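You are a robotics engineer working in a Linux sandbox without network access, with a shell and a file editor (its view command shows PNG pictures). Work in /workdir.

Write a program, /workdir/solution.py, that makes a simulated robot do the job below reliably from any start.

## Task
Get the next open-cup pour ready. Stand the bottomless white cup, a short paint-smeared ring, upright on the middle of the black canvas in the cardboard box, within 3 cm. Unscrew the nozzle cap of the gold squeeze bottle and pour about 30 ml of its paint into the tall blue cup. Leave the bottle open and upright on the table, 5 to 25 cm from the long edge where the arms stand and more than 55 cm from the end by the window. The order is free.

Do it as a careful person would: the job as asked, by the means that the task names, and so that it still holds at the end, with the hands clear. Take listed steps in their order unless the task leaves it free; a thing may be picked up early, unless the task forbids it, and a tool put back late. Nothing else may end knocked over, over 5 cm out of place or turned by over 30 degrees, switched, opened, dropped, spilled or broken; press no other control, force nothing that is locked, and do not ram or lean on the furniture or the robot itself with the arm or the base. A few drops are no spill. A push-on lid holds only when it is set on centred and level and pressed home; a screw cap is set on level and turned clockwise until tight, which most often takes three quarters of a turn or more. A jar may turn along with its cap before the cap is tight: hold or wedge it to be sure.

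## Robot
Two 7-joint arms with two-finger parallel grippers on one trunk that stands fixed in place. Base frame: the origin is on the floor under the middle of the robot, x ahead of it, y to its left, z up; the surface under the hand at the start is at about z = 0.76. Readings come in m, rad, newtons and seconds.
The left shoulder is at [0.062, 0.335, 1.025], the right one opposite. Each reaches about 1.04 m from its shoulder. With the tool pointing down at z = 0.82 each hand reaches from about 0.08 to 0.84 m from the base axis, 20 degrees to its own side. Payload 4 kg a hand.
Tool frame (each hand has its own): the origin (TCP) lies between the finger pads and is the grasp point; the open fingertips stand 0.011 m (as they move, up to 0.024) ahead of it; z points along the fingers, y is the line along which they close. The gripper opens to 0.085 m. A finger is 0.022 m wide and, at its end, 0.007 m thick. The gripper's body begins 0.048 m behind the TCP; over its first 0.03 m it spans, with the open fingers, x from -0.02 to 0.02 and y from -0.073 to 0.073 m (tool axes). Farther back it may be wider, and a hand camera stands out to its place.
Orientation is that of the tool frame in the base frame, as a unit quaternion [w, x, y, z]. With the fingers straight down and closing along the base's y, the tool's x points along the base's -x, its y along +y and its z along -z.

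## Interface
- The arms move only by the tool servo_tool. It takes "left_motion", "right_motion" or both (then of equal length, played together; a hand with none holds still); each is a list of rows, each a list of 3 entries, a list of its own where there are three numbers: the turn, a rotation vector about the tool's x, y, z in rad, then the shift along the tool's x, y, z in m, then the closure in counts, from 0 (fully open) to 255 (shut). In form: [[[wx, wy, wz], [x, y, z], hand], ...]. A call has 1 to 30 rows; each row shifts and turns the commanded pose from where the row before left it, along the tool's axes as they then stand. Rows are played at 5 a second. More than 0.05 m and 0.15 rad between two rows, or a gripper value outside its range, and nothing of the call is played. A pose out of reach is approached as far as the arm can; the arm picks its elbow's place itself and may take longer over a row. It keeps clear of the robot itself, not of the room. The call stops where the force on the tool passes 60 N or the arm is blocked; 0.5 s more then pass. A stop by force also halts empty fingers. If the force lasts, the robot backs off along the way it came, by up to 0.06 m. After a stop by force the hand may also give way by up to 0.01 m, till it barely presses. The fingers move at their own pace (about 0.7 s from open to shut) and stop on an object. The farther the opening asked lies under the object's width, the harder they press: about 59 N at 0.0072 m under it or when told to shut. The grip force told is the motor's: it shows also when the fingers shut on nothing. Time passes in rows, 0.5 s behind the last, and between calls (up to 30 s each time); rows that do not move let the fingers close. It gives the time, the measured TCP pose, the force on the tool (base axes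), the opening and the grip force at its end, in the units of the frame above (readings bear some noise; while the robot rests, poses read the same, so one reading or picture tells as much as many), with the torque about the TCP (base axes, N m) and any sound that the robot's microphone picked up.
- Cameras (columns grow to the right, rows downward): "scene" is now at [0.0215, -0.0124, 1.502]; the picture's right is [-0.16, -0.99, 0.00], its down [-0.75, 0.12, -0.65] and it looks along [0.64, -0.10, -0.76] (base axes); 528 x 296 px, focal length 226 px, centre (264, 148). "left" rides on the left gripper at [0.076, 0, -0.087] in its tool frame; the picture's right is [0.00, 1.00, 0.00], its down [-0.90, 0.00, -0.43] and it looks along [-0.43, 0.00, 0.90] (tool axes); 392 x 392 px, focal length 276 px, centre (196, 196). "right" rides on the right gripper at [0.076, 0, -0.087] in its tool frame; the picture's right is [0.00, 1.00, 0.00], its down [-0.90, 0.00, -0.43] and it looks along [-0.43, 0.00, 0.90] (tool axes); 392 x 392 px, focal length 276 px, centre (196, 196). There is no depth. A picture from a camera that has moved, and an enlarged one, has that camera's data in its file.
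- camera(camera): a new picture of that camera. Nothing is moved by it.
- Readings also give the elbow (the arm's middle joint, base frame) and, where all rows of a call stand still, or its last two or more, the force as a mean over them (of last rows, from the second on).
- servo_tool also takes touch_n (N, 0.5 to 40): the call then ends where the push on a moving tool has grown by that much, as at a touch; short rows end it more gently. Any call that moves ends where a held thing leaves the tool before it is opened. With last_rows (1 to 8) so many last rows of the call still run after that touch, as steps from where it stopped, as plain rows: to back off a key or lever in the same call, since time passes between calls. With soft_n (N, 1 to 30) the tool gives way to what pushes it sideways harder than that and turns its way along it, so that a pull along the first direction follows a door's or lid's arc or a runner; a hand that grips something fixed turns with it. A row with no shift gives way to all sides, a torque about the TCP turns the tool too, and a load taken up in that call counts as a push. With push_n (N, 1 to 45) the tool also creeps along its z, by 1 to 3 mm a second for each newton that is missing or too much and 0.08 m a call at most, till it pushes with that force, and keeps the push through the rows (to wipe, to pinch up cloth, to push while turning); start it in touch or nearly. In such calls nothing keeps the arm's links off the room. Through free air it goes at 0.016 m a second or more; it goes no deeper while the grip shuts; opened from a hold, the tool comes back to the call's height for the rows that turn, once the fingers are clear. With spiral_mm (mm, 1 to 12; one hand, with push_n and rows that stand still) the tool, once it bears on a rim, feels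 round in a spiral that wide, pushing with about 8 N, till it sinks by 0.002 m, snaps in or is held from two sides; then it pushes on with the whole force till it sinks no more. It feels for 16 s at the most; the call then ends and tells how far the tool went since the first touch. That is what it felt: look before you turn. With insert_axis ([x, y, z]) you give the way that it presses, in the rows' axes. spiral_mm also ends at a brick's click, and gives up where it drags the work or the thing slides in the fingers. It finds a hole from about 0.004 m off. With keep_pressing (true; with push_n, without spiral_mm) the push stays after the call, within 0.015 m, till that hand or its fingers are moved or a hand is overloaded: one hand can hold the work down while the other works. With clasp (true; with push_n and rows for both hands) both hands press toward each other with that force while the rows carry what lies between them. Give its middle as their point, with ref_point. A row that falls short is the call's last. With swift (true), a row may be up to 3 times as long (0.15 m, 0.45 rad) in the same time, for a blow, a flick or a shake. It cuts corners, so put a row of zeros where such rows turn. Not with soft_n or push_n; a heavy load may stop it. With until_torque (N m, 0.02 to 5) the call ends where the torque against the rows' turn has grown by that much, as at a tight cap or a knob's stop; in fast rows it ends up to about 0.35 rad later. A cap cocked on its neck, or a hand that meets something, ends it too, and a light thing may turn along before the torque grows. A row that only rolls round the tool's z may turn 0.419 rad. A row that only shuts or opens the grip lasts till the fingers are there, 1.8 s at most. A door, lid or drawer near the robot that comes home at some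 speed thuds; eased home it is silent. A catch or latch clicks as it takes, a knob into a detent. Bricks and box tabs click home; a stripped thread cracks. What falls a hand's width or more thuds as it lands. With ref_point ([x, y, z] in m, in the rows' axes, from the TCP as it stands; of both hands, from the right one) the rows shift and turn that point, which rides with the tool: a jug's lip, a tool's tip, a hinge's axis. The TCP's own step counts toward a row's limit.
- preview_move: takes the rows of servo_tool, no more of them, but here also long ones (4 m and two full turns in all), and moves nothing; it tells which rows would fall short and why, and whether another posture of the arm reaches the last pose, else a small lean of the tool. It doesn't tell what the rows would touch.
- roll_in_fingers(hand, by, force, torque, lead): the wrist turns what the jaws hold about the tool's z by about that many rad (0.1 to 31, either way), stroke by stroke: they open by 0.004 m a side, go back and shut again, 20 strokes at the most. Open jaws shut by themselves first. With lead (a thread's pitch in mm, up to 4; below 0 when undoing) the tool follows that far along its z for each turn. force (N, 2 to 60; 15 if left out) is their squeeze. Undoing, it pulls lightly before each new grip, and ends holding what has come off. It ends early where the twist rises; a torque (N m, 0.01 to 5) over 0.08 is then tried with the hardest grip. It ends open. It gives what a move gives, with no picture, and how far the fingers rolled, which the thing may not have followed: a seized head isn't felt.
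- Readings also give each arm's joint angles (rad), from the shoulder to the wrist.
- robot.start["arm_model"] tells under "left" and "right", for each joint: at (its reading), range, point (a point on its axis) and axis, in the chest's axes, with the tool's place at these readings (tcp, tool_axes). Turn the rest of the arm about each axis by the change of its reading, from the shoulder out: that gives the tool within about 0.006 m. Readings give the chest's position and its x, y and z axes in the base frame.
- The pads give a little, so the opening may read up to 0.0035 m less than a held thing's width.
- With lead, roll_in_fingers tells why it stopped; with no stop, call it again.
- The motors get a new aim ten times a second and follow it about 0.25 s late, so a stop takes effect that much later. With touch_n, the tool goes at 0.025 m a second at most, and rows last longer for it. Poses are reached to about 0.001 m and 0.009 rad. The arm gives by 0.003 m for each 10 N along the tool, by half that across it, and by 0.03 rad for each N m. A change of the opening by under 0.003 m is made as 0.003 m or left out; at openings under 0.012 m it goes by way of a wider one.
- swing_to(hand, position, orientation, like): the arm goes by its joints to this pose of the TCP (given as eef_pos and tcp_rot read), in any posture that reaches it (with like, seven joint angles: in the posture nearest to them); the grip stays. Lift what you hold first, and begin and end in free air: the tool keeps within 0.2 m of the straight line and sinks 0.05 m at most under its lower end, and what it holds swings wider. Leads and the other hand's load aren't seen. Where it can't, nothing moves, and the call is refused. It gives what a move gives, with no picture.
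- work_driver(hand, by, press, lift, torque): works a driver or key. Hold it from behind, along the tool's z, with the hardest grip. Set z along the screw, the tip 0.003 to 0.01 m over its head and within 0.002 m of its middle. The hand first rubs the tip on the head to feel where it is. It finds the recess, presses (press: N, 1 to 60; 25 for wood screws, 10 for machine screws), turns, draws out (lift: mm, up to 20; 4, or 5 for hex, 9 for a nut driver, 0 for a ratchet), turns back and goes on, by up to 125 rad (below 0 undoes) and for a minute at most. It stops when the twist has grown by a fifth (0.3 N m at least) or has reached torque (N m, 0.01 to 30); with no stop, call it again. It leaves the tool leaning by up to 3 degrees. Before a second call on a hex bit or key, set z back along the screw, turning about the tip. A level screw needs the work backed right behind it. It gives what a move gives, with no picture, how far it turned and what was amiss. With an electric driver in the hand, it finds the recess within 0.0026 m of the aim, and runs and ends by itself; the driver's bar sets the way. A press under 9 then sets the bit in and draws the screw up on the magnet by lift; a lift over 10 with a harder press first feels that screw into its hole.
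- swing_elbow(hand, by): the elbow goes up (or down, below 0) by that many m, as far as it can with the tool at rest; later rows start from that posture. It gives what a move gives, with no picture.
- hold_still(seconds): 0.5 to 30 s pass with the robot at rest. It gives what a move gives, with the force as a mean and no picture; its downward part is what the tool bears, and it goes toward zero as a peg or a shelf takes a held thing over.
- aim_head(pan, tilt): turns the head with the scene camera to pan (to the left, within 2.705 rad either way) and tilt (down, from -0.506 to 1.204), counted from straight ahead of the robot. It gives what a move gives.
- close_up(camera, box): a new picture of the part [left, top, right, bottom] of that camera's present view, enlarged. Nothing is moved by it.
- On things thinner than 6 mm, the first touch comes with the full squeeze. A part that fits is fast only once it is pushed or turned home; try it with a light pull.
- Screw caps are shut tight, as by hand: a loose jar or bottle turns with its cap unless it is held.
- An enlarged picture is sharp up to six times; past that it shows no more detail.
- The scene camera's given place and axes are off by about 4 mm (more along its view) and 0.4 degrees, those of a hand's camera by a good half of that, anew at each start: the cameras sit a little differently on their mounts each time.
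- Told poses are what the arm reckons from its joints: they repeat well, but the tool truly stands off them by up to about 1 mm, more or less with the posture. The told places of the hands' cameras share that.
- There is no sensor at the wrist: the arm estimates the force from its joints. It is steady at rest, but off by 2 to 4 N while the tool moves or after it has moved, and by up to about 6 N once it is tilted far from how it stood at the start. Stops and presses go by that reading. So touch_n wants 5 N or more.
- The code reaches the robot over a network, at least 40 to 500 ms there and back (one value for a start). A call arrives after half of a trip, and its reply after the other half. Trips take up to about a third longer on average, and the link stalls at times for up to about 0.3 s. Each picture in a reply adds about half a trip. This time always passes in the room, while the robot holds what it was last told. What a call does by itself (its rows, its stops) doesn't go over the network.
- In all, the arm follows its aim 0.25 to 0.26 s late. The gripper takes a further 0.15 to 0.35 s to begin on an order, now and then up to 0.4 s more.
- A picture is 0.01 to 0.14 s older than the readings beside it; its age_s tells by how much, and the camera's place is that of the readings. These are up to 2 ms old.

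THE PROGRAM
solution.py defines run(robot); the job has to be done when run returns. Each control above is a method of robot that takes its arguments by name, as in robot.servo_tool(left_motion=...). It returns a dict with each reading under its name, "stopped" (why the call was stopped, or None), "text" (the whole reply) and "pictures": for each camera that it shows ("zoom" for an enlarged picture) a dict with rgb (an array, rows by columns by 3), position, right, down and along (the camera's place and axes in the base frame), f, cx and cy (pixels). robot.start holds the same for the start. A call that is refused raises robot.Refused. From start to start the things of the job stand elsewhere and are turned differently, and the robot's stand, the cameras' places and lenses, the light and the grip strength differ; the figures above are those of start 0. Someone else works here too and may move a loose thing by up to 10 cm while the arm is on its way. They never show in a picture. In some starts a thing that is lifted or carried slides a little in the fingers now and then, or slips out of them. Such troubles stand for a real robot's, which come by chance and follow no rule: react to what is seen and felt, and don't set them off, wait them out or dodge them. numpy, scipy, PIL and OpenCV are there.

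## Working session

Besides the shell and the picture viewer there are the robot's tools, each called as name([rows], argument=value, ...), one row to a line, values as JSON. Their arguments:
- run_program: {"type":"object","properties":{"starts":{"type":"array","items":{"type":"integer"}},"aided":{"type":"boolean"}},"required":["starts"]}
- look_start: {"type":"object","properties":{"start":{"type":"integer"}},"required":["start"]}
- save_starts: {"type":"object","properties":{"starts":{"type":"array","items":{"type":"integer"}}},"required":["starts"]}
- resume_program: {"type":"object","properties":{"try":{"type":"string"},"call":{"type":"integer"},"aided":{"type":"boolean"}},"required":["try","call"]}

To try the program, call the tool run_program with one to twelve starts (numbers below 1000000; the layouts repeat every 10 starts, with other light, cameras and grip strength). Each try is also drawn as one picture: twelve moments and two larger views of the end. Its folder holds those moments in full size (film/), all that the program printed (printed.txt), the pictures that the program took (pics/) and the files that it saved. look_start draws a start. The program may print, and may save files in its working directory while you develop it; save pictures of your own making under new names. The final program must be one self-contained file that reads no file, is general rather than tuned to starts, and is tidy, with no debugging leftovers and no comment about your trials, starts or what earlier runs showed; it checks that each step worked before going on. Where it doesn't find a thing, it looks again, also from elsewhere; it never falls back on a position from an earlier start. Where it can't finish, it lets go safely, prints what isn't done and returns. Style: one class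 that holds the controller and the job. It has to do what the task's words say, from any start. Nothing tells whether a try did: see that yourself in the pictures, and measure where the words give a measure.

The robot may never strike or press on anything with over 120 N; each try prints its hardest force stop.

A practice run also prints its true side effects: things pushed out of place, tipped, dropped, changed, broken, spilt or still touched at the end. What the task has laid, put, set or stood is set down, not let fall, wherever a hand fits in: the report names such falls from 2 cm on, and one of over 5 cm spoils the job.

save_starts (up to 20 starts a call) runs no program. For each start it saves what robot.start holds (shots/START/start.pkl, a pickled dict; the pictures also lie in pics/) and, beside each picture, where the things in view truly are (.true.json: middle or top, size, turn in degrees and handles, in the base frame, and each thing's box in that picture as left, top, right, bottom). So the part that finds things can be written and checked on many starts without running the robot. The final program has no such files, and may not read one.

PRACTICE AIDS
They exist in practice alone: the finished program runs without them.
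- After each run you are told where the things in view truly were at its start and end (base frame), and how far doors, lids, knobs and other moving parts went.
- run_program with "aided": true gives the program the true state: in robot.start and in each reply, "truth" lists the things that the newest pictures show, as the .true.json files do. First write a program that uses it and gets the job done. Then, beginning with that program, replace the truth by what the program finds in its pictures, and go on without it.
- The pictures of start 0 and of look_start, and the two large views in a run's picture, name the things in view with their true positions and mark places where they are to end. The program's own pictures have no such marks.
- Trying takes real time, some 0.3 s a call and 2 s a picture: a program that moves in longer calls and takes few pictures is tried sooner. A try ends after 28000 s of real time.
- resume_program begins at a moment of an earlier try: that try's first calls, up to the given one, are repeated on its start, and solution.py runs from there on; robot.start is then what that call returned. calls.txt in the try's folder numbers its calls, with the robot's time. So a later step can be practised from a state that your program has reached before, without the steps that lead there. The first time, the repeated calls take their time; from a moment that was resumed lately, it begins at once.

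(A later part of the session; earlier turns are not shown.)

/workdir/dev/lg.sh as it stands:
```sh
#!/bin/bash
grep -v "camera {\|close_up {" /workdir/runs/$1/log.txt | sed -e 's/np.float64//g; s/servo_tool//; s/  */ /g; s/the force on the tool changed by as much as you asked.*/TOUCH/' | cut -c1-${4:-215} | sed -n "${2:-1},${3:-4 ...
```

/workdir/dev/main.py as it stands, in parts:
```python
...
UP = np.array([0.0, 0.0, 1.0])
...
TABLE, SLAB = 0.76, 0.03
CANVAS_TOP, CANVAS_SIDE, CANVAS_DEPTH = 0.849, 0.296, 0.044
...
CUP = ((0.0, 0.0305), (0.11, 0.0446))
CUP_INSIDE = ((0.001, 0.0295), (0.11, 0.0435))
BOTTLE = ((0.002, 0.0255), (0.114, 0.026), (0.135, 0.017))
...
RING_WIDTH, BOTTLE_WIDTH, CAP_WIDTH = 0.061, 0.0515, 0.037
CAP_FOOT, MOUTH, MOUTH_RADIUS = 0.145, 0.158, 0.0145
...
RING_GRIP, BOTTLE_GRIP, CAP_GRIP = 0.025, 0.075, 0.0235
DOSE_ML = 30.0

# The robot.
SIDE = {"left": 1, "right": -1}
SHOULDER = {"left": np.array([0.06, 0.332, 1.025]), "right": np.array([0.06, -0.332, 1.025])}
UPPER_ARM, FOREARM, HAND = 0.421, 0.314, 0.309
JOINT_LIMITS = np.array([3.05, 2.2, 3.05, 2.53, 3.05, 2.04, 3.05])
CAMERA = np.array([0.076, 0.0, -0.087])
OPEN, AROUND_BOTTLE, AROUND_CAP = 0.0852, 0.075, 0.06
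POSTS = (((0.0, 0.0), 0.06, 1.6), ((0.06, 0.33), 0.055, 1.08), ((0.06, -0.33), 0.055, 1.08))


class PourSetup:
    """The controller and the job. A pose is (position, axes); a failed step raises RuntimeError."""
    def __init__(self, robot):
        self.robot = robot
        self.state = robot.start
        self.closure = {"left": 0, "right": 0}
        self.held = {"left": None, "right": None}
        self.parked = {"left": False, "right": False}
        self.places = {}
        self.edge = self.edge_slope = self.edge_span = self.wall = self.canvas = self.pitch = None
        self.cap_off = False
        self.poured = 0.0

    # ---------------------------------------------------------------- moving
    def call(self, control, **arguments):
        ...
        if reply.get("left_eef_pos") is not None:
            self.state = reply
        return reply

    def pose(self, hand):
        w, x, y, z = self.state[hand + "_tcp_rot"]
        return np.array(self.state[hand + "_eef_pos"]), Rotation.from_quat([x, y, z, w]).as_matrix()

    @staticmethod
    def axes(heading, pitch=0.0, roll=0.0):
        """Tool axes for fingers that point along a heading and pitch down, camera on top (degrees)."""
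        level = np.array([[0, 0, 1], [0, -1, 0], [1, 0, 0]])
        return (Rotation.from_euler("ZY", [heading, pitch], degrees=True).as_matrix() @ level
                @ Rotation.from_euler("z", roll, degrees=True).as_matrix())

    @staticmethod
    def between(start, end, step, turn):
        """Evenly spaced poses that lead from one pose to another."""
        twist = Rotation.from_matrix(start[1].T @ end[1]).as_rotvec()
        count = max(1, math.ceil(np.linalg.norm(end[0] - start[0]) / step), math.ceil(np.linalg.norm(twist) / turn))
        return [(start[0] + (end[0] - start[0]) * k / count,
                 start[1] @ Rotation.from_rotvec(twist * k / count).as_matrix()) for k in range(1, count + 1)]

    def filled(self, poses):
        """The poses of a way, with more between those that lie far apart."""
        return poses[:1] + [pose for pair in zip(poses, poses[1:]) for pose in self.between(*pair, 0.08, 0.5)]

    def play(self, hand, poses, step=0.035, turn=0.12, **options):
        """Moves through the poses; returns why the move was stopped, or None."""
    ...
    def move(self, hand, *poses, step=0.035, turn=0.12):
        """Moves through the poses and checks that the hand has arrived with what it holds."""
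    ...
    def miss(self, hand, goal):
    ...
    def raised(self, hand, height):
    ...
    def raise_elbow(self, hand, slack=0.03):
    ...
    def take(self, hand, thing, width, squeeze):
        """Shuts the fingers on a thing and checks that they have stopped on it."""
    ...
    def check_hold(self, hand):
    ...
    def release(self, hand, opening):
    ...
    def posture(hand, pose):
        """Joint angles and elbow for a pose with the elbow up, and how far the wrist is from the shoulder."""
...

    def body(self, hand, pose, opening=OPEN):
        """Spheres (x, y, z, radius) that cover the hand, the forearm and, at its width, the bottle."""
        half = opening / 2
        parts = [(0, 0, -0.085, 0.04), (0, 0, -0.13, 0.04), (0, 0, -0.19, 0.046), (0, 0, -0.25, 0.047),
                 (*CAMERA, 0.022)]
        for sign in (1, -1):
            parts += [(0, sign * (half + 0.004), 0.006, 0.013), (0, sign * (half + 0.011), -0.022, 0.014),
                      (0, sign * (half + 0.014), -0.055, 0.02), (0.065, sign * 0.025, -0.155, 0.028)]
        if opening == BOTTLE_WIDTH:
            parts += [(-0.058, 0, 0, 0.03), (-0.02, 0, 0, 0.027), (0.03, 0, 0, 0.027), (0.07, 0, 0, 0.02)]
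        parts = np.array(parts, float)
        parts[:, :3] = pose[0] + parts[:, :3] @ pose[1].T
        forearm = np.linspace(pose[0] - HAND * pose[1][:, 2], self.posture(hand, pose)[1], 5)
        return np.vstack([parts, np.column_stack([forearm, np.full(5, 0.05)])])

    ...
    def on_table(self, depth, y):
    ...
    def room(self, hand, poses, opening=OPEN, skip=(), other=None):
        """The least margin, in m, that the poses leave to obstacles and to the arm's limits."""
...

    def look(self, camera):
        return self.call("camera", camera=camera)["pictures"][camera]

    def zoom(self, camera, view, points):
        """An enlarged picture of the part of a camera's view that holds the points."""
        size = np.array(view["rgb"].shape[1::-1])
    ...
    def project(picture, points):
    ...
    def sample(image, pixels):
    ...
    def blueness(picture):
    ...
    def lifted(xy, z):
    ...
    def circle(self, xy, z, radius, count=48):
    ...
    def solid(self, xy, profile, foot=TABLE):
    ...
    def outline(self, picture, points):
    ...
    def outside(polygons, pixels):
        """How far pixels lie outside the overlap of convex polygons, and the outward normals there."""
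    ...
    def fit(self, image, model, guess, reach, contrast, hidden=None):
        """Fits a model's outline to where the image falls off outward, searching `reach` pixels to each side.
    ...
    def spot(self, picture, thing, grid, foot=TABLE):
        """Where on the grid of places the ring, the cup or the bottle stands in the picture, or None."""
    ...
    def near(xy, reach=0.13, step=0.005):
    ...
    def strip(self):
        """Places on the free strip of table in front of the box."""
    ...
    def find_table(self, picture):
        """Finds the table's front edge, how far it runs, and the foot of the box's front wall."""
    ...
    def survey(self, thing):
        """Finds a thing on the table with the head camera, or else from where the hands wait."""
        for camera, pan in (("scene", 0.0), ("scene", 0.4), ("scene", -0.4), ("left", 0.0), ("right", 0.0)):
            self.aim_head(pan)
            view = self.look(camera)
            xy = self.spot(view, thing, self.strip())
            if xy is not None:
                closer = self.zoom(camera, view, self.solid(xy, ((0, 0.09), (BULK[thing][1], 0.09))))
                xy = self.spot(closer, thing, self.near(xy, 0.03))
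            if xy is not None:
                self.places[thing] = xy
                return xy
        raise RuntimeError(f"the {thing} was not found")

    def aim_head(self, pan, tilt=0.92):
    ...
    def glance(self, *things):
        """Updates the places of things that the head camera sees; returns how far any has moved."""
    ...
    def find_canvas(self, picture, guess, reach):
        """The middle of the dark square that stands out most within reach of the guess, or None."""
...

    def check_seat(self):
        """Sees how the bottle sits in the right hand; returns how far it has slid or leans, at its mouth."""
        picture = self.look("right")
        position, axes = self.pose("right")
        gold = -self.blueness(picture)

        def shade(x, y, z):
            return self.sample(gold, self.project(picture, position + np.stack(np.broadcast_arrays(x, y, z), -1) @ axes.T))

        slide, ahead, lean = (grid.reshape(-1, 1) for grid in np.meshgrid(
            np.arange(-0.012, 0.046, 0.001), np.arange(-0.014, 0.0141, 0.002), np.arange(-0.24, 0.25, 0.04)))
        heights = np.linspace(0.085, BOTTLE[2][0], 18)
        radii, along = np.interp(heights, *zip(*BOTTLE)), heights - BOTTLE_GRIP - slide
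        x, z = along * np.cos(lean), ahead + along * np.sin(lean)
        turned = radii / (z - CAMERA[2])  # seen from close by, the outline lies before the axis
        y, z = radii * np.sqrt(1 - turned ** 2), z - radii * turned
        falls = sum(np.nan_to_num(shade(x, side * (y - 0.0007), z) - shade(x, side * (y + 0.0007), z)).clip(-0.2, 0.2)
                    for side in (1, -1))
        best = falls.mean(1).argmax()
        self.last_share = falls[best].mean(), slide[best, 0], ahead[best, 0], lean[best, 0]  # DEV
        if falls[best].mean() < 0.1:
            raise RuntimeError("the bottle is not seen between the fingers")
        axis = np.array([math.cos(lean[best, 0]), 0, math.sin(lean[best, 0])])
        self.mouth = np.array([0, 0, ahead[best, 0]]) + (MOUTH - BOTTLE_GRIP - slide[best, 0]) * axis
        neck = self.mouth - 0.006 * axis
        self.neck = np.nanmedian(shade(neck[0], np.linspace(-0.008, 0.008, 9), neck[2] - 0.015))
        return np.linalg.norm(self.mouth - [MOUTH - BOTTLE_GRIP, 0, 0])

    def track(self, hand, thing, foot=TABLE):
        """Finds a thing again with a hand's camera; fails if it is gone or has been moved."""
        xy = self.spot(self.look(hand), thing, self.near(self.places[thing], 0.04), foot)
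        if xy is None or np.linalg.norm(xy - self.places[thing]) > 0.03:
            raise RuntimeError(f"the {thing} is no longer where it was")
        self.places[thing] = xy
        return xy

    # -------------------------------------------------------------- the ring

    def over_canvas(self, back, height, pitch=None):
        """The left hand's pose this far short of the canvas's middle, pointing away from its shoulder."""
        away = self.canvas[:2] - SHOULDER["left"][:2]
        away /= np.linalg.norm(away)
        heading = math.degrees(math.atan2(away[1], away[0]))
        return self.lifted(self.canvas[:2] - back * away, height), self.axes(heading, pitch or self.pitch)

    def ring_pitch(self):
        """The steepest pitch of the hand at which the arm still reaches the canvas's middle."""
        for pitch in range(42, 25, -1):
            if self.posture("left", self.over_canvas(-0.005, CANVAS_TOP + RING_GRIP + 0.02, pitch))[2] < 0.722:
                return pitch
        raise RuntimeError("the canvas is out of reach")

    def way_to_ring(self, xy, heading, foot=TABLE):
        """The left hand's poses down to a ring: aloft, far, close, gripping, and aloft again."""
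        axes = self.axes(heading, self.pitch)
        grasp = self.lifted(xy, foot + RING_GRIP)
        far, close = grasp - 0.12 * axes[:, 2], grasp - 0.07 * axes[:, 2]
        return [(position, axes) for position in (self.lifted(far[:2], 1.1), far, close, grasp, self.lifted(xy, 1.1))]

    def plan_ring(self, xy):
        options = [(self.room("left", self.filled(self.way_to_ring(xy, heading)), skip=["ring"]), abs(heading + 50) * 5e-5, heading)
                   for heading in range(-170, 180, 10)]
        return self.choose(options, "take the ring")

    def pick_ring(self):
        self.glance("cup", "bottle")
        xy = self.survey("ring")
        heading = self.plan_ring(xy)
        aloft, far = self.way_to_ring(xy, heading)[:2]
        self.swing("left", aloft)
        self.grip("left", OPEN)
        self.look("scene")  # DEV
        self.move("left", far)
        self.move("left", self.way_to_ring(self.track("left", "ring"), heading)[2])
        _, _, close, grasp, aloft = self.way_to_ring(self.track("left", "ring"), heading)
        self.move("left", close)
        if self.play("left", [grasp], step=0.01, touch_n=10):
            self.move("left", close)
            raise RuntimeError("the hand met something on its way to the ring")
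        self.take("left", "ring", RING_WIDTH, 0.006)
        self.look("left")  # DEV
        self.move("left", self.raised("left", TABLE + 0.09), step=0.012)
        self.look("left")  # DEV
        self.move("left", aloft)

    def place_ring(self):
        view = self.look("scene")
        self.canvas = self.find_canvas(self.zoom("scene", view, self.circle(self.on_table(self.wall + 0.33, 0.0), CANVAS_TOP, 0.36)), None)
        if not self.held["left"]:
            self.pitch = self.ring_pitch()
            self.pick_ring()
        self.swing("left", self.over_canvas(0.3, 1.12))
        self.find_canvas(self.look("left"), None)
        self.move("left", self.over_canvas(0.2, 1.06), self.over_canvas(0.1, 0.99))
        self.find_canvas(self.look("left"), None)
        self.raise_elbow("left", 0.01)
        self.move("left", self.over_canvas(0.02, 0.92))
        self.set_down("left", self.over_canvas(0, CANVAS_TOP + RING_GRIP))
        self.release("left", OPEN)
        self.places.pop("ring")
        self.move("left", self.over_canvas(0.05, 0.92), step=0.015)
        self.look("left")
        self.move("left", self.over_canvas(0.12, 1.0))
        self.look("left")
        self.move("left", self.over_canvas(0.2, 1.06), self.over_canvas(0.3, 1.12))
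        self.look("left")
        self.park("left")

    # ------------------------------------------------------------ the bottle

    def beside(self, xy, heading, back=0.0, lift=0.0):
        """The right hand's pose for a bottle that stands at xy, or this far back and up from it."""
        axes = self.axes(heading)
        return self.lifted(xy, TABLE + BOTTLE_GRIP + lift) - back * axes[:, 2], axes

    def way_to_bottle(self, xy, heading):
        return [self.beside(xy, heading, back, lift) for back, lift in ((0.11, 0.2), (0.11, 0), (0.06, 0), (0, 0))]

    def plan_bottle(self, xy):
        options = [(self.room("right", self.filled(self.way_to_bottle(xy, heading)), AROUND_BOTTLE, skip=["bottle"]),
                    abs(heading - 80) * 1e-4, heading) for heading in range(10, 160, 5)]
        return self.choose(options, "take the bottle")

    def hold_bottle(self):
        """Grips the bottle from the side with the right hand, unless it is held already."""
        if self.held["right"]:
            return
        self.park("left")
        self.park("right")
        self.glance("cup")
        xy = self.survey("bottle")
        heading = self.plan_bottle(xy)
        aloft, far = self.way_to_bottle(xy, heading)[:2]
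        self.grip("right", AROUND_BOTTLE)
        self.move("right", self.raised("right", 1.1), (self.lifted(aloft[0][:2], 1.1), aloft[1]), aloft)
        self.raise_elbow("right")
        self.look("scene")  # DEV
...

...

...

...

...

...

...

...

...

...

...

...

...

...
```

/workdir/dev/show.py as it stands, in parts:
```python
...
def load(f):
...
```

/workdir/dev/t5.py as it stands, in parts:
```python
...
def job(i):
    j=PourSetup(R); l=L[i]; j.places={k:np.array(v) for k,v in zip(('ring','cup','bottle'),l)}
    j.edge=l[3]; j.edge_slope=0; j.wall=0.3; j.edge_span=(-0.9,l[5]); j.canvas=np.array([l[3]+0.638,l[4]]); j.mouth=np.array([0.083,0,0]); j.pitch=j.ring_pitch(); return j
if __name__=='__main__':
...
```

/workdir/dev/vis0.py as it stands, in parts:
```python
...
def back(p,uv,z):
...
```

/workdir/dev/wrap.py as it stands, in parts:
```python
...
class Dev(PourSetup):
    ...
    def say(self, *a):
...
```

```bash
cd /workdir/dev; ./lg.sh 011_start21 1 140 190 | grep -v "nozzle cap" | head -120; cat ../runs/011_start21/printed.txt | tail
```

```text
1 1.3 get_ready>park>move right [0.3346, -0.4284, 1.2073] q [-0.24 -0.04 0.11 1.38 0. 1.8 -2.8 ] el 1.445 F [0.7, 0.3, -0.1] op 0.0853 0.1 
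2 18.1 park>swing>go swing_to right [0.4199, -0.4799, 1.1502] q [-1.11 0.69 -0.1 1.57 2.09 -2.04 -0.77] el 1.35 F [-1.6, 1.4, -2.0] op 0.0853 0.0 
3 18.8 get_ready>park>move left [0.4562, -0.061, 1.1203] q [ 0.88 0.63 0.27 0.74 -0.16 1.78 2.45] el 1.363 F [-1.4, 1.2, -0.4] op 0.0853 0.1 
4 32.1 park>swing>go swing_to left [0.3798, 0.4608, 1.1499] q [-0.97 0.33 0.06 1.55 2.38 -1.9 -0.9 ] el 1.422 F [-0.1, -0.1, -3.2] op 0.0853 0.1 
5 33.5 get_ready>aim_head aim_head {'pan': 0.0, 'tilt': 0.92}
 table True 0.2680000000000001 -5.551115123125783e-17 ((-0.9599999999999995), (0.4300000000000017)) 0.30100000000000016 {'name': 'table front edge', 'top': [0.405, -0.25, 0.76], 'size': [1.2
 spot cup [ 0.3633 -0.1419] [0.94] err [-7.7331 -6.8646] true [ 0.371 -0.135 0.815]
 spot cup [ 0.3641 -0.142 ] [0.97] err [-6.9164 -6.9675] true [ 0.371 -0.135 0.815]
 spot bottle [ 0.4427 -0.4646] [0.86] err [ -4.3318 -12.5543] true [ 0.447 -0.452 0.839]
 spot bottle [ 0.4396 -0.4613] [0.85] err [-7.3758 -9.3053] true [ 0.447 -0.452 0.839]
 spot cup [ 0.3638 -0.1419] [0.93] err [-7.1725 -6.8943] true [ 0.371 -0.135 0.815]
 spot bottle [ 0.4426 -0.4645] [0.85] err [ -4.4123 -12.4777] true [ 0.447 -0.452 0.839]
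 spot ring [0.4434 0.0228] [0.86, 0.47, 0.71, 0.53] err [ 1.4388 -6.1906] true [0.442 0.029 0.779]
 spot ring [0.437 0.0232] [0.92] err [-4.9878 -5.8104] true [0.442 0.029 0.779]
 choose take the ring [((0.039), 0.002)] -80 of 10
16 38.8 pick_ring>swing>go swing_to left [0.4216, 0.1108, 1.1] q [-0.12 0.1 -0.1 1.92 2.22 -1.16 -1.32] el 1.4441 F [0.0, -1.6, -3.2] op 0.0853 0.0 
17 39.6 place_ring>pick_ring>grip left [0.4216, 0.1109, 1.1001] q [-0.12 0.09 -0.1 1.92 2.22 -1.16 -1.32] el 1.4442 F [0.0, -1.6, -3.0] op 0.0853 0.1 
19 41.8 place_ring>pick_ring>move left [0.4216, 0.1118, 0.8654] q [-0.07 0.59 -0.06 2.26 1.69 -0.8 -0.39] el 1.3741 F [-0.2, -0.3, -3.0] op 0.0853 0.0 
 spot ring [0.4435 0.0255] [0.89] err [ 1.4608 -3.5033] true [0.442 0.029 0.779]
 MOVED bottomless plastic cup [0.442, 0.029, 0.779] -> [0.469, -0.009, 0.779] tilt 0
21 43.0 place_ring>pick_ring>move left [0.4342, 0.0762, 0.8314] q [ 0. 0.71 -0.1 2.23 1.51 -0.74 -0.26] el 1.345 F [-0.4, 0.6, -3.2] op 0.0853 0.0 
 MOVED bottomless plastic cup [0.469, -0.009, 0.779] -> [0.474, -0.016, 0.779] tilt 0
 spot ring [ 0.4678 -0.0103] [0.95, 0.15] err [-6.2087 5.6807] true [ 0.474 -0.016 0.779]
 MOVED bottomless plastic cup [0.474, -0.016, 0.779] -> [0.478, -0.023, 0.779] tilt 0
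26 45.9 park>move left [0.4341, 0.0773, 1.1207] q [ 0.04 0.1 -0.04 1.85 2.23 -1.13 -1.44] el 1.4431 F [0.6, -0.2, -4.0] op 0.0853 0.1 
27 49.4 park>swing>go swing_to left [0.3798, 0.4597, 1.1504] q [-0.98 0.33 0.04 1.55 2.39 -1.89 -0.91] el 1.4231 F [0.4, 0.1, -2.9] op 0.0853 0.1 
 spot cup [ 0.3638 -0.1423] [0.97] err [-7.2303 -7.31 ] true [ 0.371 -0.135 0.815]
 spot bottle [ 0.4424 -0.4643] [0.86] err [ -4.6084 -12.255 ] true [ 0.447 -0.452 0.839]
 spot ring [ 0.4775 -0.0314] [0.85, 0.43, 0.62, 0.58] err [-0.5449 -8.3779] true [ 0.478 -0.023 0.779]
 spot ring [ 0.4734 -0.029 ] [0.95] err [-4.6259 -6.0297] true [ 0.478 -0.023 0.779]
 choose take the ring [((0.025), 0.002)] -20 of 5
33 58.5 pick_ring>swing>go swing_to left [0.3896, 0.0011, 1.1003] q [ 0.74 -0.01 -0.39 2.03 0.95 0.7 -1.42] el 1.446 F [1.4, -0.3, -2.2] op 0.0853 0.1 
34 59.3 place_ring>pick_ring>grip left [0.3898, 0.0012, 1.1001] q [ 0.74 -0.01 -0.39 2.03 0.95 0.7 -1.42] el 1.446 F [1.4, -0.4, -2.0] op 0.0853 0.1 
36 61.7 place_ring>pick_ring>move left [0.389, 0.002, 0.8646] q [ 0.8 0.62 -0.45 2.41 2.1 0.95 -2.78] el 1.3699 F [0.3, 0.4, -2.1] op 0.0853 0.0 
 spot ring [ 0.4838 -0.0244] [0.98] err [ 5.7681 -1.3636] true [ 0.478 -0.023 0.779]
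38 62.8 place_ring>pick_ring>move left [0.4364, -0.0059, 0.8324] q [ 0.71 0.74 -0.41 2.33 2.25 0.94 -2.78] el 1.338 F [2.0, -1.4, -1.2] op 0.0853 0.2 
 spot ring [ 0.483 -0.0246] [0.97] err [ 5.0079 -1.5622] true [ 0.478 -0.023 0.779]
40 63.8 place_ring>pick_ring>move left [0.4336, -0.0071, 0.8326] q [ 0.72 0.74 -0.42 2.33 2.24 0.95 -2.78] el 1.338 F [2.3, -2.0, -1.2] op 0.0853 0.0 
41 67.2 place_ring>pick_ring left [0.483, -0.0247, 0.7847] q [ 0.66 0.89 -0.37 2.19 2.38 0.94 -2.79] el 1.2911 F [0.8, 0.0, -1.5] op 0.0853 0.1 
42 68.5 pick_ring>take>grip left [0.4827, -0.0248, 0.7852] q [ 0.66 0.89 -0.37 2.19 2.38 0.94 -2.79] el 1.291 F [0.9, 0.0, 0.5] op 0.0564 4.4 
 MOVED bottomless plastic cup [0.479, -0.024, 0.779] -> [0.479, -0.024, 0.843] tilt 0
44 70.4 place_ring>pick_ring>move left [0.4828, -0.0243, 0.8495] q [ 0.66 0.7 -0.37 2.19 2.24 0.79 -2.65] el 1.3489 F [1.4, -1.0, -1.5] op 0.0564 5.2 
 MOVED bottomless plastic cup [0.48, -0.024, 0.844] -> [0.48, -0.025, 1.094] tilt 0
46 73.0 place_ring>pick_ring>move left [0.4827, -0.0258, 1.1004] q [ 0.57 0.17 -0.42 1.85 0.98 0.62 -1.28] el 1.4399 F [2.4, -1.2, -0.7] op 0.0564 4.5 
 MOVED bottomless plastic cup [0.48, -0.025, 1.094] -> [0.641, 0.07, 1.114] tilt 0
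47 77.6 place_ring>swing>go swing_to left [0.6436, 0.0699, 1.1198] q [ 0.4 0.27 -0.02 1.64 0.02 0.4 -0.01] el 1.4299 F [2.2, -1.2, -3.0] op 0.0564 4.6 
 MOVED bottomless plastic cup [0.641, 0.07, 1.114] -> [0.823, -0.013, 0.985] tilt 0
49 79.9 place_ring>move left [0.8255, -0.0134, 0.9911] q [ 0.4 0.84 -0.02 1.09 0.01 0.37 0. ] el 1.306 F [1.7, -1.1, -0.6] op 0.0564 4.6 
 MOVED bottomless plastic cup [0.823, -0.013, 0.985] -> [0.896, -0.043, 0.914] tilt 0
51 81.5 place_ring>move left [0.8986, -0.0437, 0.9197] q [ 0.41 1.14 -0.01 0.66 0. 0.5 0. ] el 1.2 F [1.5, -0.3, -2.3] op 0.0564 4.5 
 MOVED bottomless plastic cup [0.896, -0.043, 0.914] -> [0.914, -0.052, 0.887] tilt 0
52 82.7 place_ring>set_down>move left [0.9165, -0.0525, 0.893] q [ 0.42 1.25 -0.01 0.5 0. 0.55 0. ] el 1.158 F [2.2, 0.5, -2.0] op 0.0564 4.9 
 MOVED bottomless plastic cup [0.914, -0.052, 0.887] -> [0.914, -0.052, 0.868] tilt 0
53 85.2 place_ring>set_down left [0.9175, -0.0534, 0.8738] q [ 0.42 1.28 0. 0.5 0.01 0.53 -0. ] el 1.1472 F [2.0, -2.5, 0.4] op 0.0564 5.4 stopped in row 9 (left hand): the force on the tool
54 86.4 place_ring>release>grip left [0.9175, -0.0534, 0.8737] q [ 0.42 1.28 0. 0.5 0.01 0.53 -0. ] el 1.1472 F [1.6, -2.7, -1.0] op 0.0853 0.0 
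55 88.0 place_ring>move left [0.8706, -0.0316, 0.9194] q [ 0.41 1.04 -0.01 0.89 0.01 0.37 -0. ] el 1.237 F [1.3, -0.9, -3.0] op 0.0853 0.2 
57 89.5 place_ring>move left [0.808, -0.0041, 0.9997] q [ 0.41 0.78 -0.01 1.17 0.02 0.35 -0.01] el 1.3231 F [0.9, -1.7, -2.9] op 0.0853 0.1 
59 91.7 place_ring>move left [0.6441, 0.0707, 1.1213] q [ 0.36 0.27 -0.06 1.63 0.01 0.4 0.01] el 1.4299 F [1.9, -0.3, -1.5] op 0.0853 0.0 
61 92.6 place_ring>park>move left [0.6445, 0.0704, 1.1209] q [ 0.36 0.27 -0.06 1.63 0.01 0.4 0.01] el 1.4299 F [1.9, -0.3, -1.7] op 0.0853 0.0 
62 100.3 park>swing>go swing_to left [0.3797, 0.4602, 1.1497] q [-0.98 0.33 0.04 1.55 2.39 -1.89 -0.91] el 1.423 F [1.2, -1.7, -3.2] op 0.0853 0.1 
 spot cup [ 0.3641 -0.1422] [0.96] err [-6.9434 -7.2062] true [ 0.371 -0.135 0.815]
 spot bottle [ 0.4422 -0.4642] [0.85] err [ -4.7992 -12.2097] true [ 0.447 -0.452 0.839]
 spot bottle [ 0.4396 -0.4613] [0.85] err [-7.354 -9.2837] true [ 0.447 -0.452 0.839]
 choose take the bottle [((0.047), 0.001)] 70 of 13
66 102.2 open_bottle>hold_bottle>grip right [0.42, -0.4798, 1.1503] q [-1.11 0.69 -0.1 1.57 2.09 -2.04 -0.77] el 1.35 F [-1.7, 1.8, -1.8] op 0.0751 0.0 
67 104.0 open_bottle>hold_bottle>move right [0.402, -0.5647, 1.0348] q [-1.4 1.06 -0.48 1.34 2.4 -1.89 -0.83] el 1.2339 F [-1.3, 1.2, -1.7] op 0.0751 0.1 
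69 105.8 open_bottle>hold_bottle>move right [0.4027, -0.5649, 0.8349] q [-1.34 1.43 -0.4 1.2 2.55 -1.78 -0.61] el 1.0852 F [-1.2, 1.2, -2.0] op 0.0751 0.1 
 spot bottle [ 0.4465 -0.4519] [0.84] err [-0.5186 0.0791] true [ 0.447 -0.452 0.839]
71 107.4 open_bottle>hold_bottle>move right [0.4259, -0.5077, 0.8352] q [-1.29 1.39 -0.4 1.38 2.5 -1.62 -0.55] el 1.102 F [-1.7, 1.2, -0.8] op 0.0751 0.0 
 spot bottle [ 0.4475 -0.4521] [0.8] err [ 0.5178 -0.0721] true [ 0.447 -0.452 0.839]
73 109.3 open_bottle>hold_bottle>move right [0.4474, -0.4523, 0.8346] q [-1.25 1.38 -0.45 1.52 2.47 -1.47 -0.5 ] el 1.106 F [-2.0, 0.6, -3.3] op 0.0751 0.1 
74 111.2 hold_bottle>take>grip right [0.4473, -0.4523, 0.8347] q [-1.25 1.38 -0.46 1.52 2.47 -1.47 -0.5 ] el 1.106 F [-2.1, 0.4, -3.0] op 0.0504 63.6 
 spot cup [ 0.3636 -0.1419] [0.9] err [-7.4034 -6.8776] true [ 0.371 -0.135 0.815]
 choose open the bottle [((0.065), (0.028))] (array([0.448, 0.12 ]), 30) of 77
 MOVED gold paint bottle [0.447, -0.452, 0.839] -> [0.447, -0.453, 0.979] tilt 1
77 114.0 bring_bottle_into_reach>stand_bottle>move right [0.4476, -0.4526, 0.9748] q [-1.29 1.09 -0.52 1.64 2.37 -1.55 -0.65] el 1.2242 F [-0.1, 1.3, -4.3] op 0.0504 64.0 
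 MOVED gold paint bottle [0.447, -0.453, 0.979] -> [0.447, -0.2, 0.979] tilt 0
78 117.1 bring_bottle_into_reach>stand_bottle>move right [0.4474, -0.1999, 0.9746] q [-1.22 1.36 -1. 2.53 1.16 -0.64 0.66] el 1.1192 F [-0.9, -0.4, -1.1] op 0.0504 63.6 
79 118.1 stand_bottle>move>raise_elbow swing_elbow right [0.4479, -0.2002, 0.9745] q [-1.18 1.29 -0.92 2.53 1.23 -0.74 0.59] el 1.1459 F [-2.5, 0.3, -1.3] op 0.0504 63.6 
80 119.1 bring_bottle_into_reach>stand_bottle>move right [0.4475, -0.1991, 0.9751] q [-1.24 1.41 -1.07 2.53 1.09 -0.57 0.73] el 1.097 F [-0.9, 0.3, -2.9] op 0.0504 63.2 
 spot cup [ 0.364 -0.1424] [0.96] err [-6.9938 -7.4098] true [ 0.371 -0.135 0.815]
 choose open the bottle [((0.065), (0.02))] (array([0.448, 0.12 ]), 30) of 77
85 120.7 bring_bottle_into_reach>stand_bottle>move right [0.4476, -0.199, 0.9749] q [-1.24 1.41 -1.07 2.53 1.09 -0.57 0.73] el 1.0959 F [-1.0, 0.4, -2.9] op 0.0504 63.7 
86 121.5 bring_bottle_into_reach>stand_bottle>move right [0.4478, -0.1979, 0.9747] q [-1.25 1.44 -1.1 2.53 1.04 -0.53 0.78] el 1.0839 F [-0.8, 2.1, -3.1] op 0.0504 63.2 
87 122.6 stand_bottle>move>raise_elbow swing_elbow right [0.4479, -0.1978, 0.9747] q [-1.2 1.35 -0.99 2.53 1.16 -0.66 0.66] el 1.123 F [-0.6, -0.3, -2.2] op 0.0504 63.6 
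88 123.5 bring_bottle_into_reach>stand_bottle>move right [0.4478, -0.1966, 0.9751] q [-1.25 1.46 -1.11 2.53 1. -0.52 0.82] el 1.078 F [-2.0, 0.1, -2.1] op 0.0504 63.2 
 spot cup [ 0.3641 -0.1424] [0.96] err [-6.8649 -7.372 ] true [ 0.371 -0.135 0.815]
 choose open the bottle [((0.065), (0.02))] (array([0.448, 0.12 ]), 30) of 77
93 125.2 bring_bottle_into_reach>stand_bottle>move right [0.4478, -0.1964, 0.9751] q [-1.25 1.46 -1.11 2.53 1. -0.52 0.82] el 1.078 F [-2.1, 0.1, -2.1] op 0.0504 63.5 
94 126.1 bring_bottle_into_reach>stand_bottle>move right [0.4484, -0.1957, 0.975] q [-1.26 1.48 -1.13 2.54 0.96 -0.5 0.87] el 1.068 F [-1.0, 0.2, -3.6] op 0.0504 63.2 
95 127.4 stand_bottle>move>raise_elbow swing_elbow right [0.4481, -0.1957, 0.9747] q [-1.2 1.36 -1. 2.54 1.14 -0.66 0.69] el 1.1162 F [-0.6, 1.2, -2.9] op 0.0504 64.1 
96 128.3 bring_bottle_into_reach>stand_bottle>move right [0.4488, -0.194, 0.9755] q [-1.25 1.48 -1.13 2.53 0.97 -0.51 0.86] el 1.069 F [-1.2, 0.0, -4.8] op 0.0504 63.9 
 spot cup [ 0.3642 -0.1424] [0.93] err [-6.819 -7.4337] true [ 0.371 -0.135 0.815]
 choose open the bottle [((0.065), (0.02))] (array([0.448, 0.12 ]), 30) of 77
101 130.0 bring_bottle_into_reach>stand_bottle>move right [0.4493, -0.1942, 0.9749] q [-1.25 1.49 -1.13 2.53 0.98 -0.49 0.84] el 1.065 F [-1.3, -0.3, -3.7] op 0.0504 63.5 
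102 131.1 bring_bottle_into_reach>stand_bottle>move right [0.4486, -0.1929, 0.9747] q [-1.28 1.6 -1.24 2.53 0.7 -0.4 1.13] el 1.0189 F [-1.9, 1.0, -4.1] op 0.0504 64.0 
103 132.8 stand_bottle>move>raise_elbow swing_elbow right [0.4495, -0.193, 0.9745] q [-1.21 1.4 -1.04 2.53 1.08 -0.61 0.74] el 1.1011 F [-0.1, 1.7, -2.6] op 0.0504 62.6 
104 133.6 bring_bottle_into_reach>stand_bottle>move right [0.4495, -0.193, 0.9746] q [-1.21 1.4 -1.04 2.53 1.08 -0.61 0.74] el 1.101 F [-0.3, 1.6, -2.6] op 0.0504 63.4 
 spot cup [ 0.3642 -0.1422] [0.91] err [-6.8174 -7.1794] true [ 0.371 -0.135 0.815]
 choose leave the bottle [((0.046), (0.003))] (array([ 0.418, -0.28 ]), 60) of 81
 MOVED gold paint bottle [0.449, -0.193, 0.979] -> [0.449, -0.193, 0.869] tilt 0
109 136.4 leave_bottle>stand_bottle>move right [0.4496, -0.1927, 0.8643] q [-1.23 1.71 -0.83 2.39 1.37 -0.55 0.8 ] el 0.9721 F [-1.4, 2.0, -2.0] op 0.0504 63.6 
 MOVED gold paint bottle [0.449, -0.193, 0.869] -> [0.418, -0.28, 0.869] tilt 0
110 138.2 leave_bottle>stand_bottle>move right [0.4178, -0.2797, 0.865] q [-1.35 1.43 -0.64 2.21 2.14 -0.8 -0.01] el 1.088 F [-0.6, 0.5, -2.9] op 0.0504 63.0 
111 140.1 leave_bottle>stand_bottle>raise_elbow swing_elbow right [0.4177, -0.2794, 0.8658] q [-0.97 1.25 -0.17 2.23 1.9 -1.3 0.26] el 1.159 F [-1.8, 0.6, -3.8] op 0.0504 63.4 
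 MOVED gold paint bottle [0.418, -0.279, 0.87] -> [0.417, -0.28, 0.859] tilt 0
113 141.0 stand_bottle>set_down>move right [0.4177, -0.2806, 0.8545] q [-0.97 1.28 -0.17 2.21 1.9 -1.3 0.26] el 1.146 F [-1.8, 0.4, -3.2] op 0.0504 63.9 
 MOVED gold paint bottle [0.417, -0.28, 0.859] -> [0.418, -0.28, 0.839] tilt 0
114 143.5 leave_bottle>stand_bottle>set_down right [0.4185, -0.2799, 0.8349] q [-0.96 1.33 -0.17 2.17 1.91 -1.29 0.28] el 1.1251 F [-1.0, 1.4, -1.5] op 0.0504 63.4 stopped in row 9 (right ha
115 145.1 leave_bottle>release>grip right [0.4185, -0.28, 0.8349] q [-0.96 1.33 -0.17 2.17 1.91 -1.29 0.28] el 1.1251 F [-1.2, 1.2, -1.5] op 0.0751 0.0 
116 146.9 leave_bottle>move right [0.3776, -0.3493, 0.8344] q [-1.1 1.29 -0.05 2.08 2.11 -1.4 0.18] el 1.1401 F [-0.3, 2.0, -0.5] op 0.0751 0.1 
 spot bottle [ 0.4181 -0.28 ] [0.84] err [0.1082 0.0207] true [ 0.418 -0.28 0.839]
118 147.8 leave_bottle>park>grip right [0.3775, -0.3495, 0.8345] q [-1.1 1.29 -0.05 2.08 2.12 -1.4 0.18] el 1.1401 F [-0.4, 2.1, -0.9] op 0.0751 0.1 
119 150.3 leave_bottle>park>move right [0.378, -0.3487, 1.1203] q [-1.14 0.47 -0.11 2.2 2.06 -1.76 -0.44] el 1.4011 F [-1.1, 0.5, -1.5] op 0.0751 0.1 
120 152.7 park>swing>go swing_to right [0.4198, -0.48, 1.1497] q [-1.11 0.69 -0.1 1.57 2.09 -2.05 -0.77] el 1.3492 F [-2.0, 3.0, -3.3] op 0.0751 0.0 
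place_ring: the ring is no longer where it was
open_bottle: the right hand did not get where it should (it fell short)
open_bottle: the right hand did not get where it should (it fell short)
open_bottle: the right hand did not get where it should (it fell short)
open_bottle: the right hand did not get where it should (it fell short)
Not done: opening the bottle; pouring.
```

```bash
cd /workdir/dev; python - <<'E'
import pickle
for f in ('006_start0/t92','006_start0/u03','007_start0/v00','006_start0/cup0'):
    d=pickle.load(open(f'../runs/{f}.pkl','rb')); print(f,list(d.keys())); p=d.get('pic',d); print({k:(v if k!='rgb' else v.shape) for k,v in p.items()})
from show import load
p=load('../runs/011_start24/p094.pkl')['pic']; print({k:(v if k!='rgb' else v.shape) for k,v in p.items()})
E
cat t9.py; cat ../runs/011_start24/calls.txt | sed -n 84,98p | cut -c1-200
```

```text
006_start0/t92 ['pic', 's', 'truth']
{'position': array([0.4641, 0.1119, 1.02  ]), 'right': array([-1.    ,  0.0014,  0.0039]), 'down': array([ 6.000e-04,  9.856e-01, -1.691e-01]), 'along': array([-0.0041, -0.1691, -0.9856]), 'f': 540.2, 'cx': 162.7, 'cy': 331.2, 'age_s': 0.041, 'rgb': (392, 392, 3)}
006_start0/u03 ['pic', 's', 'truth']
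{'position': array([0.4641, 0.1119, 1.02  ]), 'right': array([-1.    ,  0.0014,  0.0039]), 'down': array([ 7.000e-04,  9.856e-01, -1.691e-01]), 'along': array([-0.0041, -0.1691, -0.9856]), 'f': 540.2, 'cx': 162.7, 'cy': 331.2, 'age_s': 0.054, 'rgb': (392, 392, 3)}
007_start0/v00 ['pic', 's', 'truth']
{'position': array([0.464 , 0.1118, 1.0199]), 'right': array([-1.    ,  0.0012,  0.004 ]), 'down': array([ 5.000e-04,  9.857e-01, -1.690e-01]), 'along': array([-0.0041, -0.169 , -0.9857]), 'f': 540.2, 'cx': 162.7, 'cy': 331.2, 'age_s': 0.03, 'rgb': (392, 392, 3)}
006_start0/cup0 ['pic', 's', 'truth']
{'position': array([0.4641, 0.1119, 1.02  ]), 'right': array([-1.    ,  0.0014,  0.0039]), 'down': array([ 6.000e-04,  9.856e-01, -1.691e-01]), 'along': array([-0.0041, -0.1691, -0.9856]), 'f': 275.6, 'cx': 196.0, 'cy': 196.0, 'age_s': 0.029, 'rgb': (392, 392, 3)}
{'position': array([0.3981, 0.1004, 1.1491]), 'right': array([-0.9859,  0.1676, -0.0026]), 'down': array([ 0.1658,  0.9729, -0.1609]), 'along': array([-0.0243, -0.159 , -0.987 ]), 'f': 1102.4, 'cx': 190.0, 'cy': 436.0, 'age_s': 0.088, 'rgb': (392, 392, 3)}
import sys,glob,json,time
from t5 import *
from show import load
j=job(0)
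for f in sorted(glob.glob('../runs/0*/p[0-9]*.pkl')):
    if sys.argv[1:] and not any(a in f for a in sys.argv[1:]): continue
    d=load(f); s=d['s']
    if d['cam']=='right' and not d['zoom'] and 0.045<s['right_opening']<0.055:
        j.state=s; j.look=lambda c:d['pic']; t0=time.time()
        try: r=j.check_seat()
        except RuntimeError: r=-1
        P,A=j.pose('right'); b=d['truth']['gold paint bottle']; c=d['truth']['gold paint bottle nozzle cap']
        bc=A.T@(b['centre']-P); cc=A.T@(c['centre']-P); on=np.linalg.norm(bc-cc)<0.095
        print(f[8:-4],np.array(j.last_share),'mouth',j.mouth*1000,'true',(bc+(cc-bc)*0.079/0.089 if on else bc+[0.079,0,0])*1000,'on' if on else 'OFF',b['tilt'],'neck %.2f'%j.neck,round(time.time()-t0,2))
84 188.1 s swing_to
85 189.3 s servo_tool
86 189.4 s camera
87 190.3 s servo_tool
88 190.4 s camera
89 190.5 s close_up
90 194.0 s servo_tool
91 194.1 s camera
92 194.3 s camera
93 196.8 s servo_tool
94 196.9 s close_up
95 197.1 s camera
96 197.2 s camera
97 199.8 s servo_tool
98 201.0 s servo_tool
```

```bash
cd /workdir/dev; cp main.py main_v2.py; python - <<'E'
import re
s=open('main.py').read()
def rep(old,new,cnt=1):
    global s
    assert s.count(old)>=1,old
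    assert cnt!=1 or s.count(old)==1,('multi',old)
    s=s.replace(old,new)
def method(name,new):
    """replace a whole method"""
    global s
    m=re.search(r'    (?:@staticmethod\n    )?def '+name+r'\(.*?(?=\n    def |\n    @static|\n    # ---|\n\ndef run)',s,re.S)
    assert m,name
    s=s[:m.start()]+new.strip('\n')+'\n'+s[m.end():]

rep('''DOSE_ML = 30.0
''','''
# The pour: the dose and the puddle that just covers the cup's floor in ml, tilts in degrees.
DOSE, PUDDLE = 30.0, 13.0
DRY_TILT, FULL_TILT = 50, 120
''')
rep('''        self.edge = self.edge_slope = self.edge_span = self.wall = self.canvas = self.pitch = None
        self.cap_off = False
        self.poured = 0.0
''','''        self.views = {}
        self.edge = self.edge_slope = self.edge_span = self.wall = self.canvas = self.pitch = None
        self.ring_in_box = False
        self.slide, self.mouth, self.capped = 0.0, np.array([MOUTH - BOTTLE_GRIP, 0, 0]), True
        self.empty = None
        self.poured = 0.0
''')
method('swing','''
    def swing(self, hand, goal, joints=None, halvings=2):
        """Goes to a pose by the joints, into the posture with the elbow up; in two halves if no way is found."""
        if joints is None:
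            joints = np.clip(self.posture(hand, goal)[0], -JOINT_LIMITS, JOINT_LIMITS)
        x, y, z, w = Rotation.from_matrix(goal[1]).as_quat().tolist()
        self.parked[hand] = False
        with suppress(RuntimeError):
            self.call("swing_to", hand=hand, position=goal[0].tolist(), orientation=[w, x, y, z], like=joints.tolist())
        self.check_hold(hand)
        if self.miss(hand, goal) > 0.01:
            if not halvings:
                raise RuntimeError(f"the {hand} arm did not finish its swing")
            midway = (joints + self.state[hand + "_joint angles"]) / 2
            position, axes = self.pose_at(hand, midway)
            self.swing(hand, (self.lifted(position[:2], max(position[2], ALOFT)), axes), midway, halvings - 1)
            self.swing(hand, goal, joints, halvings - 1)
''')
rep('''OPEN, AROUND_BOTTLE, AROUND_CAP = 0.0852, 0.075, 0.06
''','''OPEN, AROUND_BOTTLE, AROUND_CAP = 0.0852, 0.075, 0.06
ALOFT = 1.12
''')
method('set_down','''
    def set_down(self, hand, goal, slack=0.02):
        """Feels its way down to the pose until what the hand holds stands, which may be `slack` sooner."""
        position, axes = goal
        if self.pose(hand)[0][2] > position[2] + slack + 0.025:
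            self.move(hand, (position + (slack + 0.015) * UP, axes), step=0.02)
        before = math.inf
        for _ in range(4):
            self.play(hand, [(position - 0.006 * UP, axes)], step=0.004, touch_n=6)
            self.check_hold(hand)
            height = self.pose(hand)[0][2] - position[2]
            if height < 0.003 or (height < slack and before - height < 0.003):
                return
            before = height
        self.move(hand, self.raised(hand, position[2] + height + 0.02), step=0.01)
        raise RuntimeError(f"the {self.held[hand][0]} did not come to stand")
''')
method('park','''
    def lift_clear(self, hand):
        """Lifts a hand above everything, drawing it in where the arm is stretched."""
        high, axes = self.raised(hand, ALOFT)
        wrist = high - HAND * axes[:, 2] - SHOULDER[hand]
        spare = math.sqrt(max(0.69 ** 2 - wrist[2] ** 2, 0.0)) / np.linalg.norm(wrist[:2])
        high[:2] -= wrist[:2] * max(0.0, 1 - spare)
        if self.miss(hand, (high, axes)) > 0.005:
            self.move(hand, (high, axes))

    def park(self, hand):
        """Takes an empty hand to its own side, out of the head camera's way."""
        if self.parked[hand] or self.held[hand]:
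            return
        if self.state[hand + "_opening"] < AROUND_CAP - 0.003:
            self.grip(hand, AROUND_BOTTLE)
        self.lift_clear(hand)
        if hand == "left":
            self.swing(hand, (np.array([0.38, 0.46, 1.15]), self.axes(-70, 35)))
        else:
            self.swing(hand, (np.array([0.42, -0.48, 1.15]), self.axes(70)))
        self.parked[hand] = True
''')
rep('''    def body(self, hand, pose, opening=OPEN):''','''    def pose_at(self, hand, joints):
        """The pose that joint angles give."""
        model = self.robot.start["arm_model"][hand]
        position, axes = np.array(model["tcp"]), np.array(model["tool_axes"]).T
        for angle, at, point, axis in list(zip(joints, model["at"], model["point"], model["axis"]))[::-1]:
            turn = Rotation.from_rotvec((angle - at) * np.array(axis)).as_matrix()
            position, axes = point + turn @ (position - point), turn @ axes
        return position + self.state["chest position"], axes

    def body(self, hand, pose, opening=OPEN):''')
method('choose','''
    @staticmethod
    def ranked(options, enough=0.04):
        """The choices of (margin, cost, choice) that have room, best first: margin counts up to a comfortable one."""
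        options = [option for option in options if option[0] > 0.003]
        return [option[2] for option in sorted(options, key=lambda option: option[1] - min(option[0], enough))]

    def choose(self, options, what, enough=0.04):
        for choice in self.ranked(options, enough):
            return choice
        raise RuntimeError(f"there is no room to {what}")
''')
method('look','''
    def look(self, camera):
        self.views[camera] = self.call("camera", camera=camera)["pictures"][camera]
        return self.views[camera]
''')
method('zoom','''
    def zoom(self, camera, points):
        """A new, enlarged picture of the part of a camera's last view that holds the points."""
        size = np.array(self.views[camera]["rgb"].shape[1::-1])
        pixels = self.project(self.views[camera], points)
        low, high = pixels.min(0), pixels.max(0)
        extent = size * np.clip(((high - low) / size).max(), 1 / 6, 1)
        corner = np.clip((low + high - extent) / 2, 0, size - extent)
        box = [int(value) for value in (*corner, *(corner + extent))]
        return self.call("close_up", camera=camera, box=box)["pictures"]["zoom"]
''')
rep('''            view = self.look(camera)
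            xy = self.spot(view, thing, self.strip())
''','''            xy = self.spot(self.look(camera), thing, self.strip())
''')
rep('self.zoom(camera, view, self.solid','self.zoom(camera, self.solid')
method('check_seat','''
    def check_seat(self):
        """Sees how far the bottle has slid in the right hand, where its mouth is and whether the cap is on."""
        picture = self.look("right")
        position, axes = self.pose("right")
        gold = -self.blueness(picture)

        def shade(x, y, z):
            points = np.stack(np.broadcast_arrays(x, y, z), -1)
            return self.sample(gold, self.project(picture, position + points @ axes.T))

        slide, ahead = (grid.reshape(-1, 1) for grid in np.meshgrid(np.arange(-0.012, 0.046, 0.001),
                                                                    np.arange(-0.014, 0.0141, 0.001)))
        heights = np.linspace(0.085, BOTTLE[2][0], 18)
        radii = np.interp(heights, *zip(*BOTTLE))
        turned = radii / (ahead - CAMERA[2])  # seen from close by, the outline lies before the axis
        x, y, z = heights - BOTTLE_GRIP - slide, radii * np.sqrt(1 - turned ** 2), ahead - radii * turned
        falls = sum(np.nan_to_num(shade(x, side * (y - 0.0007), z) - shade(x, side * (y + 0.0007), z)).clip(-0.2, 0.2)
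                    for side in (1, -1)).mean(1)
        self.last_share = falls.max(), slide[falls.argmax(), 0], ahead[falls.argmax(), 0]  # DEV
        if falls.max() < 0.1:
            raise RuntimeError("the bottle is not seen between the fingers")
        self.slide, ahead = slide[falls.argmax(), 0], ahead[falls.argmax(), 0]
        self.mouth = np.array([MOUTH - BOTTLE_GRIP - self.slide, 0, ahead])
        across = np.linspace(-0.008, 0.008, 9)
        neck, belly = (np.nanmedian(shade(self.mouth[0] - down, across, ahead - 0.015)) for down in (0.006, 0.045))
        self.capped = neck < 0.55 * belly
        self.last_share += neck, belly  # DEV
''')
method('track','''
    def track(self, hand, thing, settle=True):
        """Finds a thing again with a hand's camera, until it is seen at rest; fails if it is gone or far off."""
        known = self.places[thing]
        for _ in range(6):
            before = self.places[thing]
            xy = self.spot(self.look(hand), thing, self.near(before, 0.13 if thing == "cup" else 0.04))
            if xy is None:
                break
            self.places[thing] = xy
            if np.linalg.norm(xy - known) > 0.03:
                break
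            if not settle or np.linalg.norm(xy - before) < 0.0035:
                return xy
            self.call("hold_still", seconds=0.5)
        raise RuntimeError(f"the {thing} is no longer where it was")

    def look_into_cup(self, guess):
        """An enlarged picture of the cup from the left hand, and where the cup stands in it."""
        picture = self.zoom("left", self.solid(self.places["cup"], ((0, 0.035), (0.11, 0.052))))
        xy, share = self.fit(self.blueness(picture), lambda v: [self.outline(picture, self.solid(v, CUP))], guess, 16, 0.06)
        self.last_share = xy, share  # DEV
        if share < 0.35 or np.linalg.norm(xy - guess) > 0.004:
            raise RuntimeError("the cup is no longer where it was")
        return picture, xy

    def bottom(self, picture, xy):
        """The height of the disc that shows at the bottom of the cup, and the blueness of its floor's parts."""
        def disc(values):
            return [self.outline(picture, self.circle(xy + values[2] * picture["right"][:2], values[0], values[1]))]

        def hidden(pixels):
            return self.outside([opening], pixels)[0] > 0

        image = self.blueness(picture)
        opening = self.outline(picture, self.circle(xy, TABLE + CUP_INSIDE[1][0], CUP_INSIDE[1][1] - 0.004))
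        floor = self.near(xy, CUP_INSIDE[0][1], 0.002).reshape(-1, 2)
        floor = floor[np.linalg.norm(floor - xy, axis=1) < CUP_INSIDE[0][1] - 0.002]
        floor = self.project(picture, self.lifted(floor, TABLE + 0.003))
        fits = [self.fit(-image, disc, (TABLE + height, np.interp(height, *zip(*CUP_INSIDE)), 0), 12, 0.04, hidden)
                for height in (0.003, 0.012)]
        values, share = max(fits, key=lambda found: found[1])
        self.last_share = values, share  # DEV
        return values[0] if share > 0.3 else None, self.sample(image, floor[~hidden(floor)])

    def gauge(self, xy):
        """How many ml of paint lie in the cup: from the puddle's size at first, and then from its level."""
        level, tints = self.bottom(self.look_into_cup(xy)[0], xy)
        covered = np.mean(tints < self.empty[1] - 0.09)
        if covered < 0.96 or level is None:
            return PUDDLE * covered
        depth = level - self.empty[0]
        radius = np.interp(CUP_INSIDE[0][0] + depth / 2, *zip(*CUP_INSIDE))
        return max(PUDDLE * covered, 1e6 * math.pi * radius ** 2 * depth)
''')
head=s[:s.index('    # -------------------------------------------------------------- the ring')]
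tail='''    # -------------------------------------------------------------- the ring

    def over_canvas(self, back, height, xy=None, pitch=None):
        """The left hand's pose this far short of the canvas's middle (or of xy), pointing away from its shoulder."""
        away = self.canvas - SHOULDER["left"][:2]
        away /= np.linalg.norm(away)
        axes = self.axes(math.degrees(math.atan2(away[1], away[0])), pitch or self.pitch)
        return self.lifted((self.canvas if xy is None else xy) - back * away, height), axes

    def survey_canvas(self):
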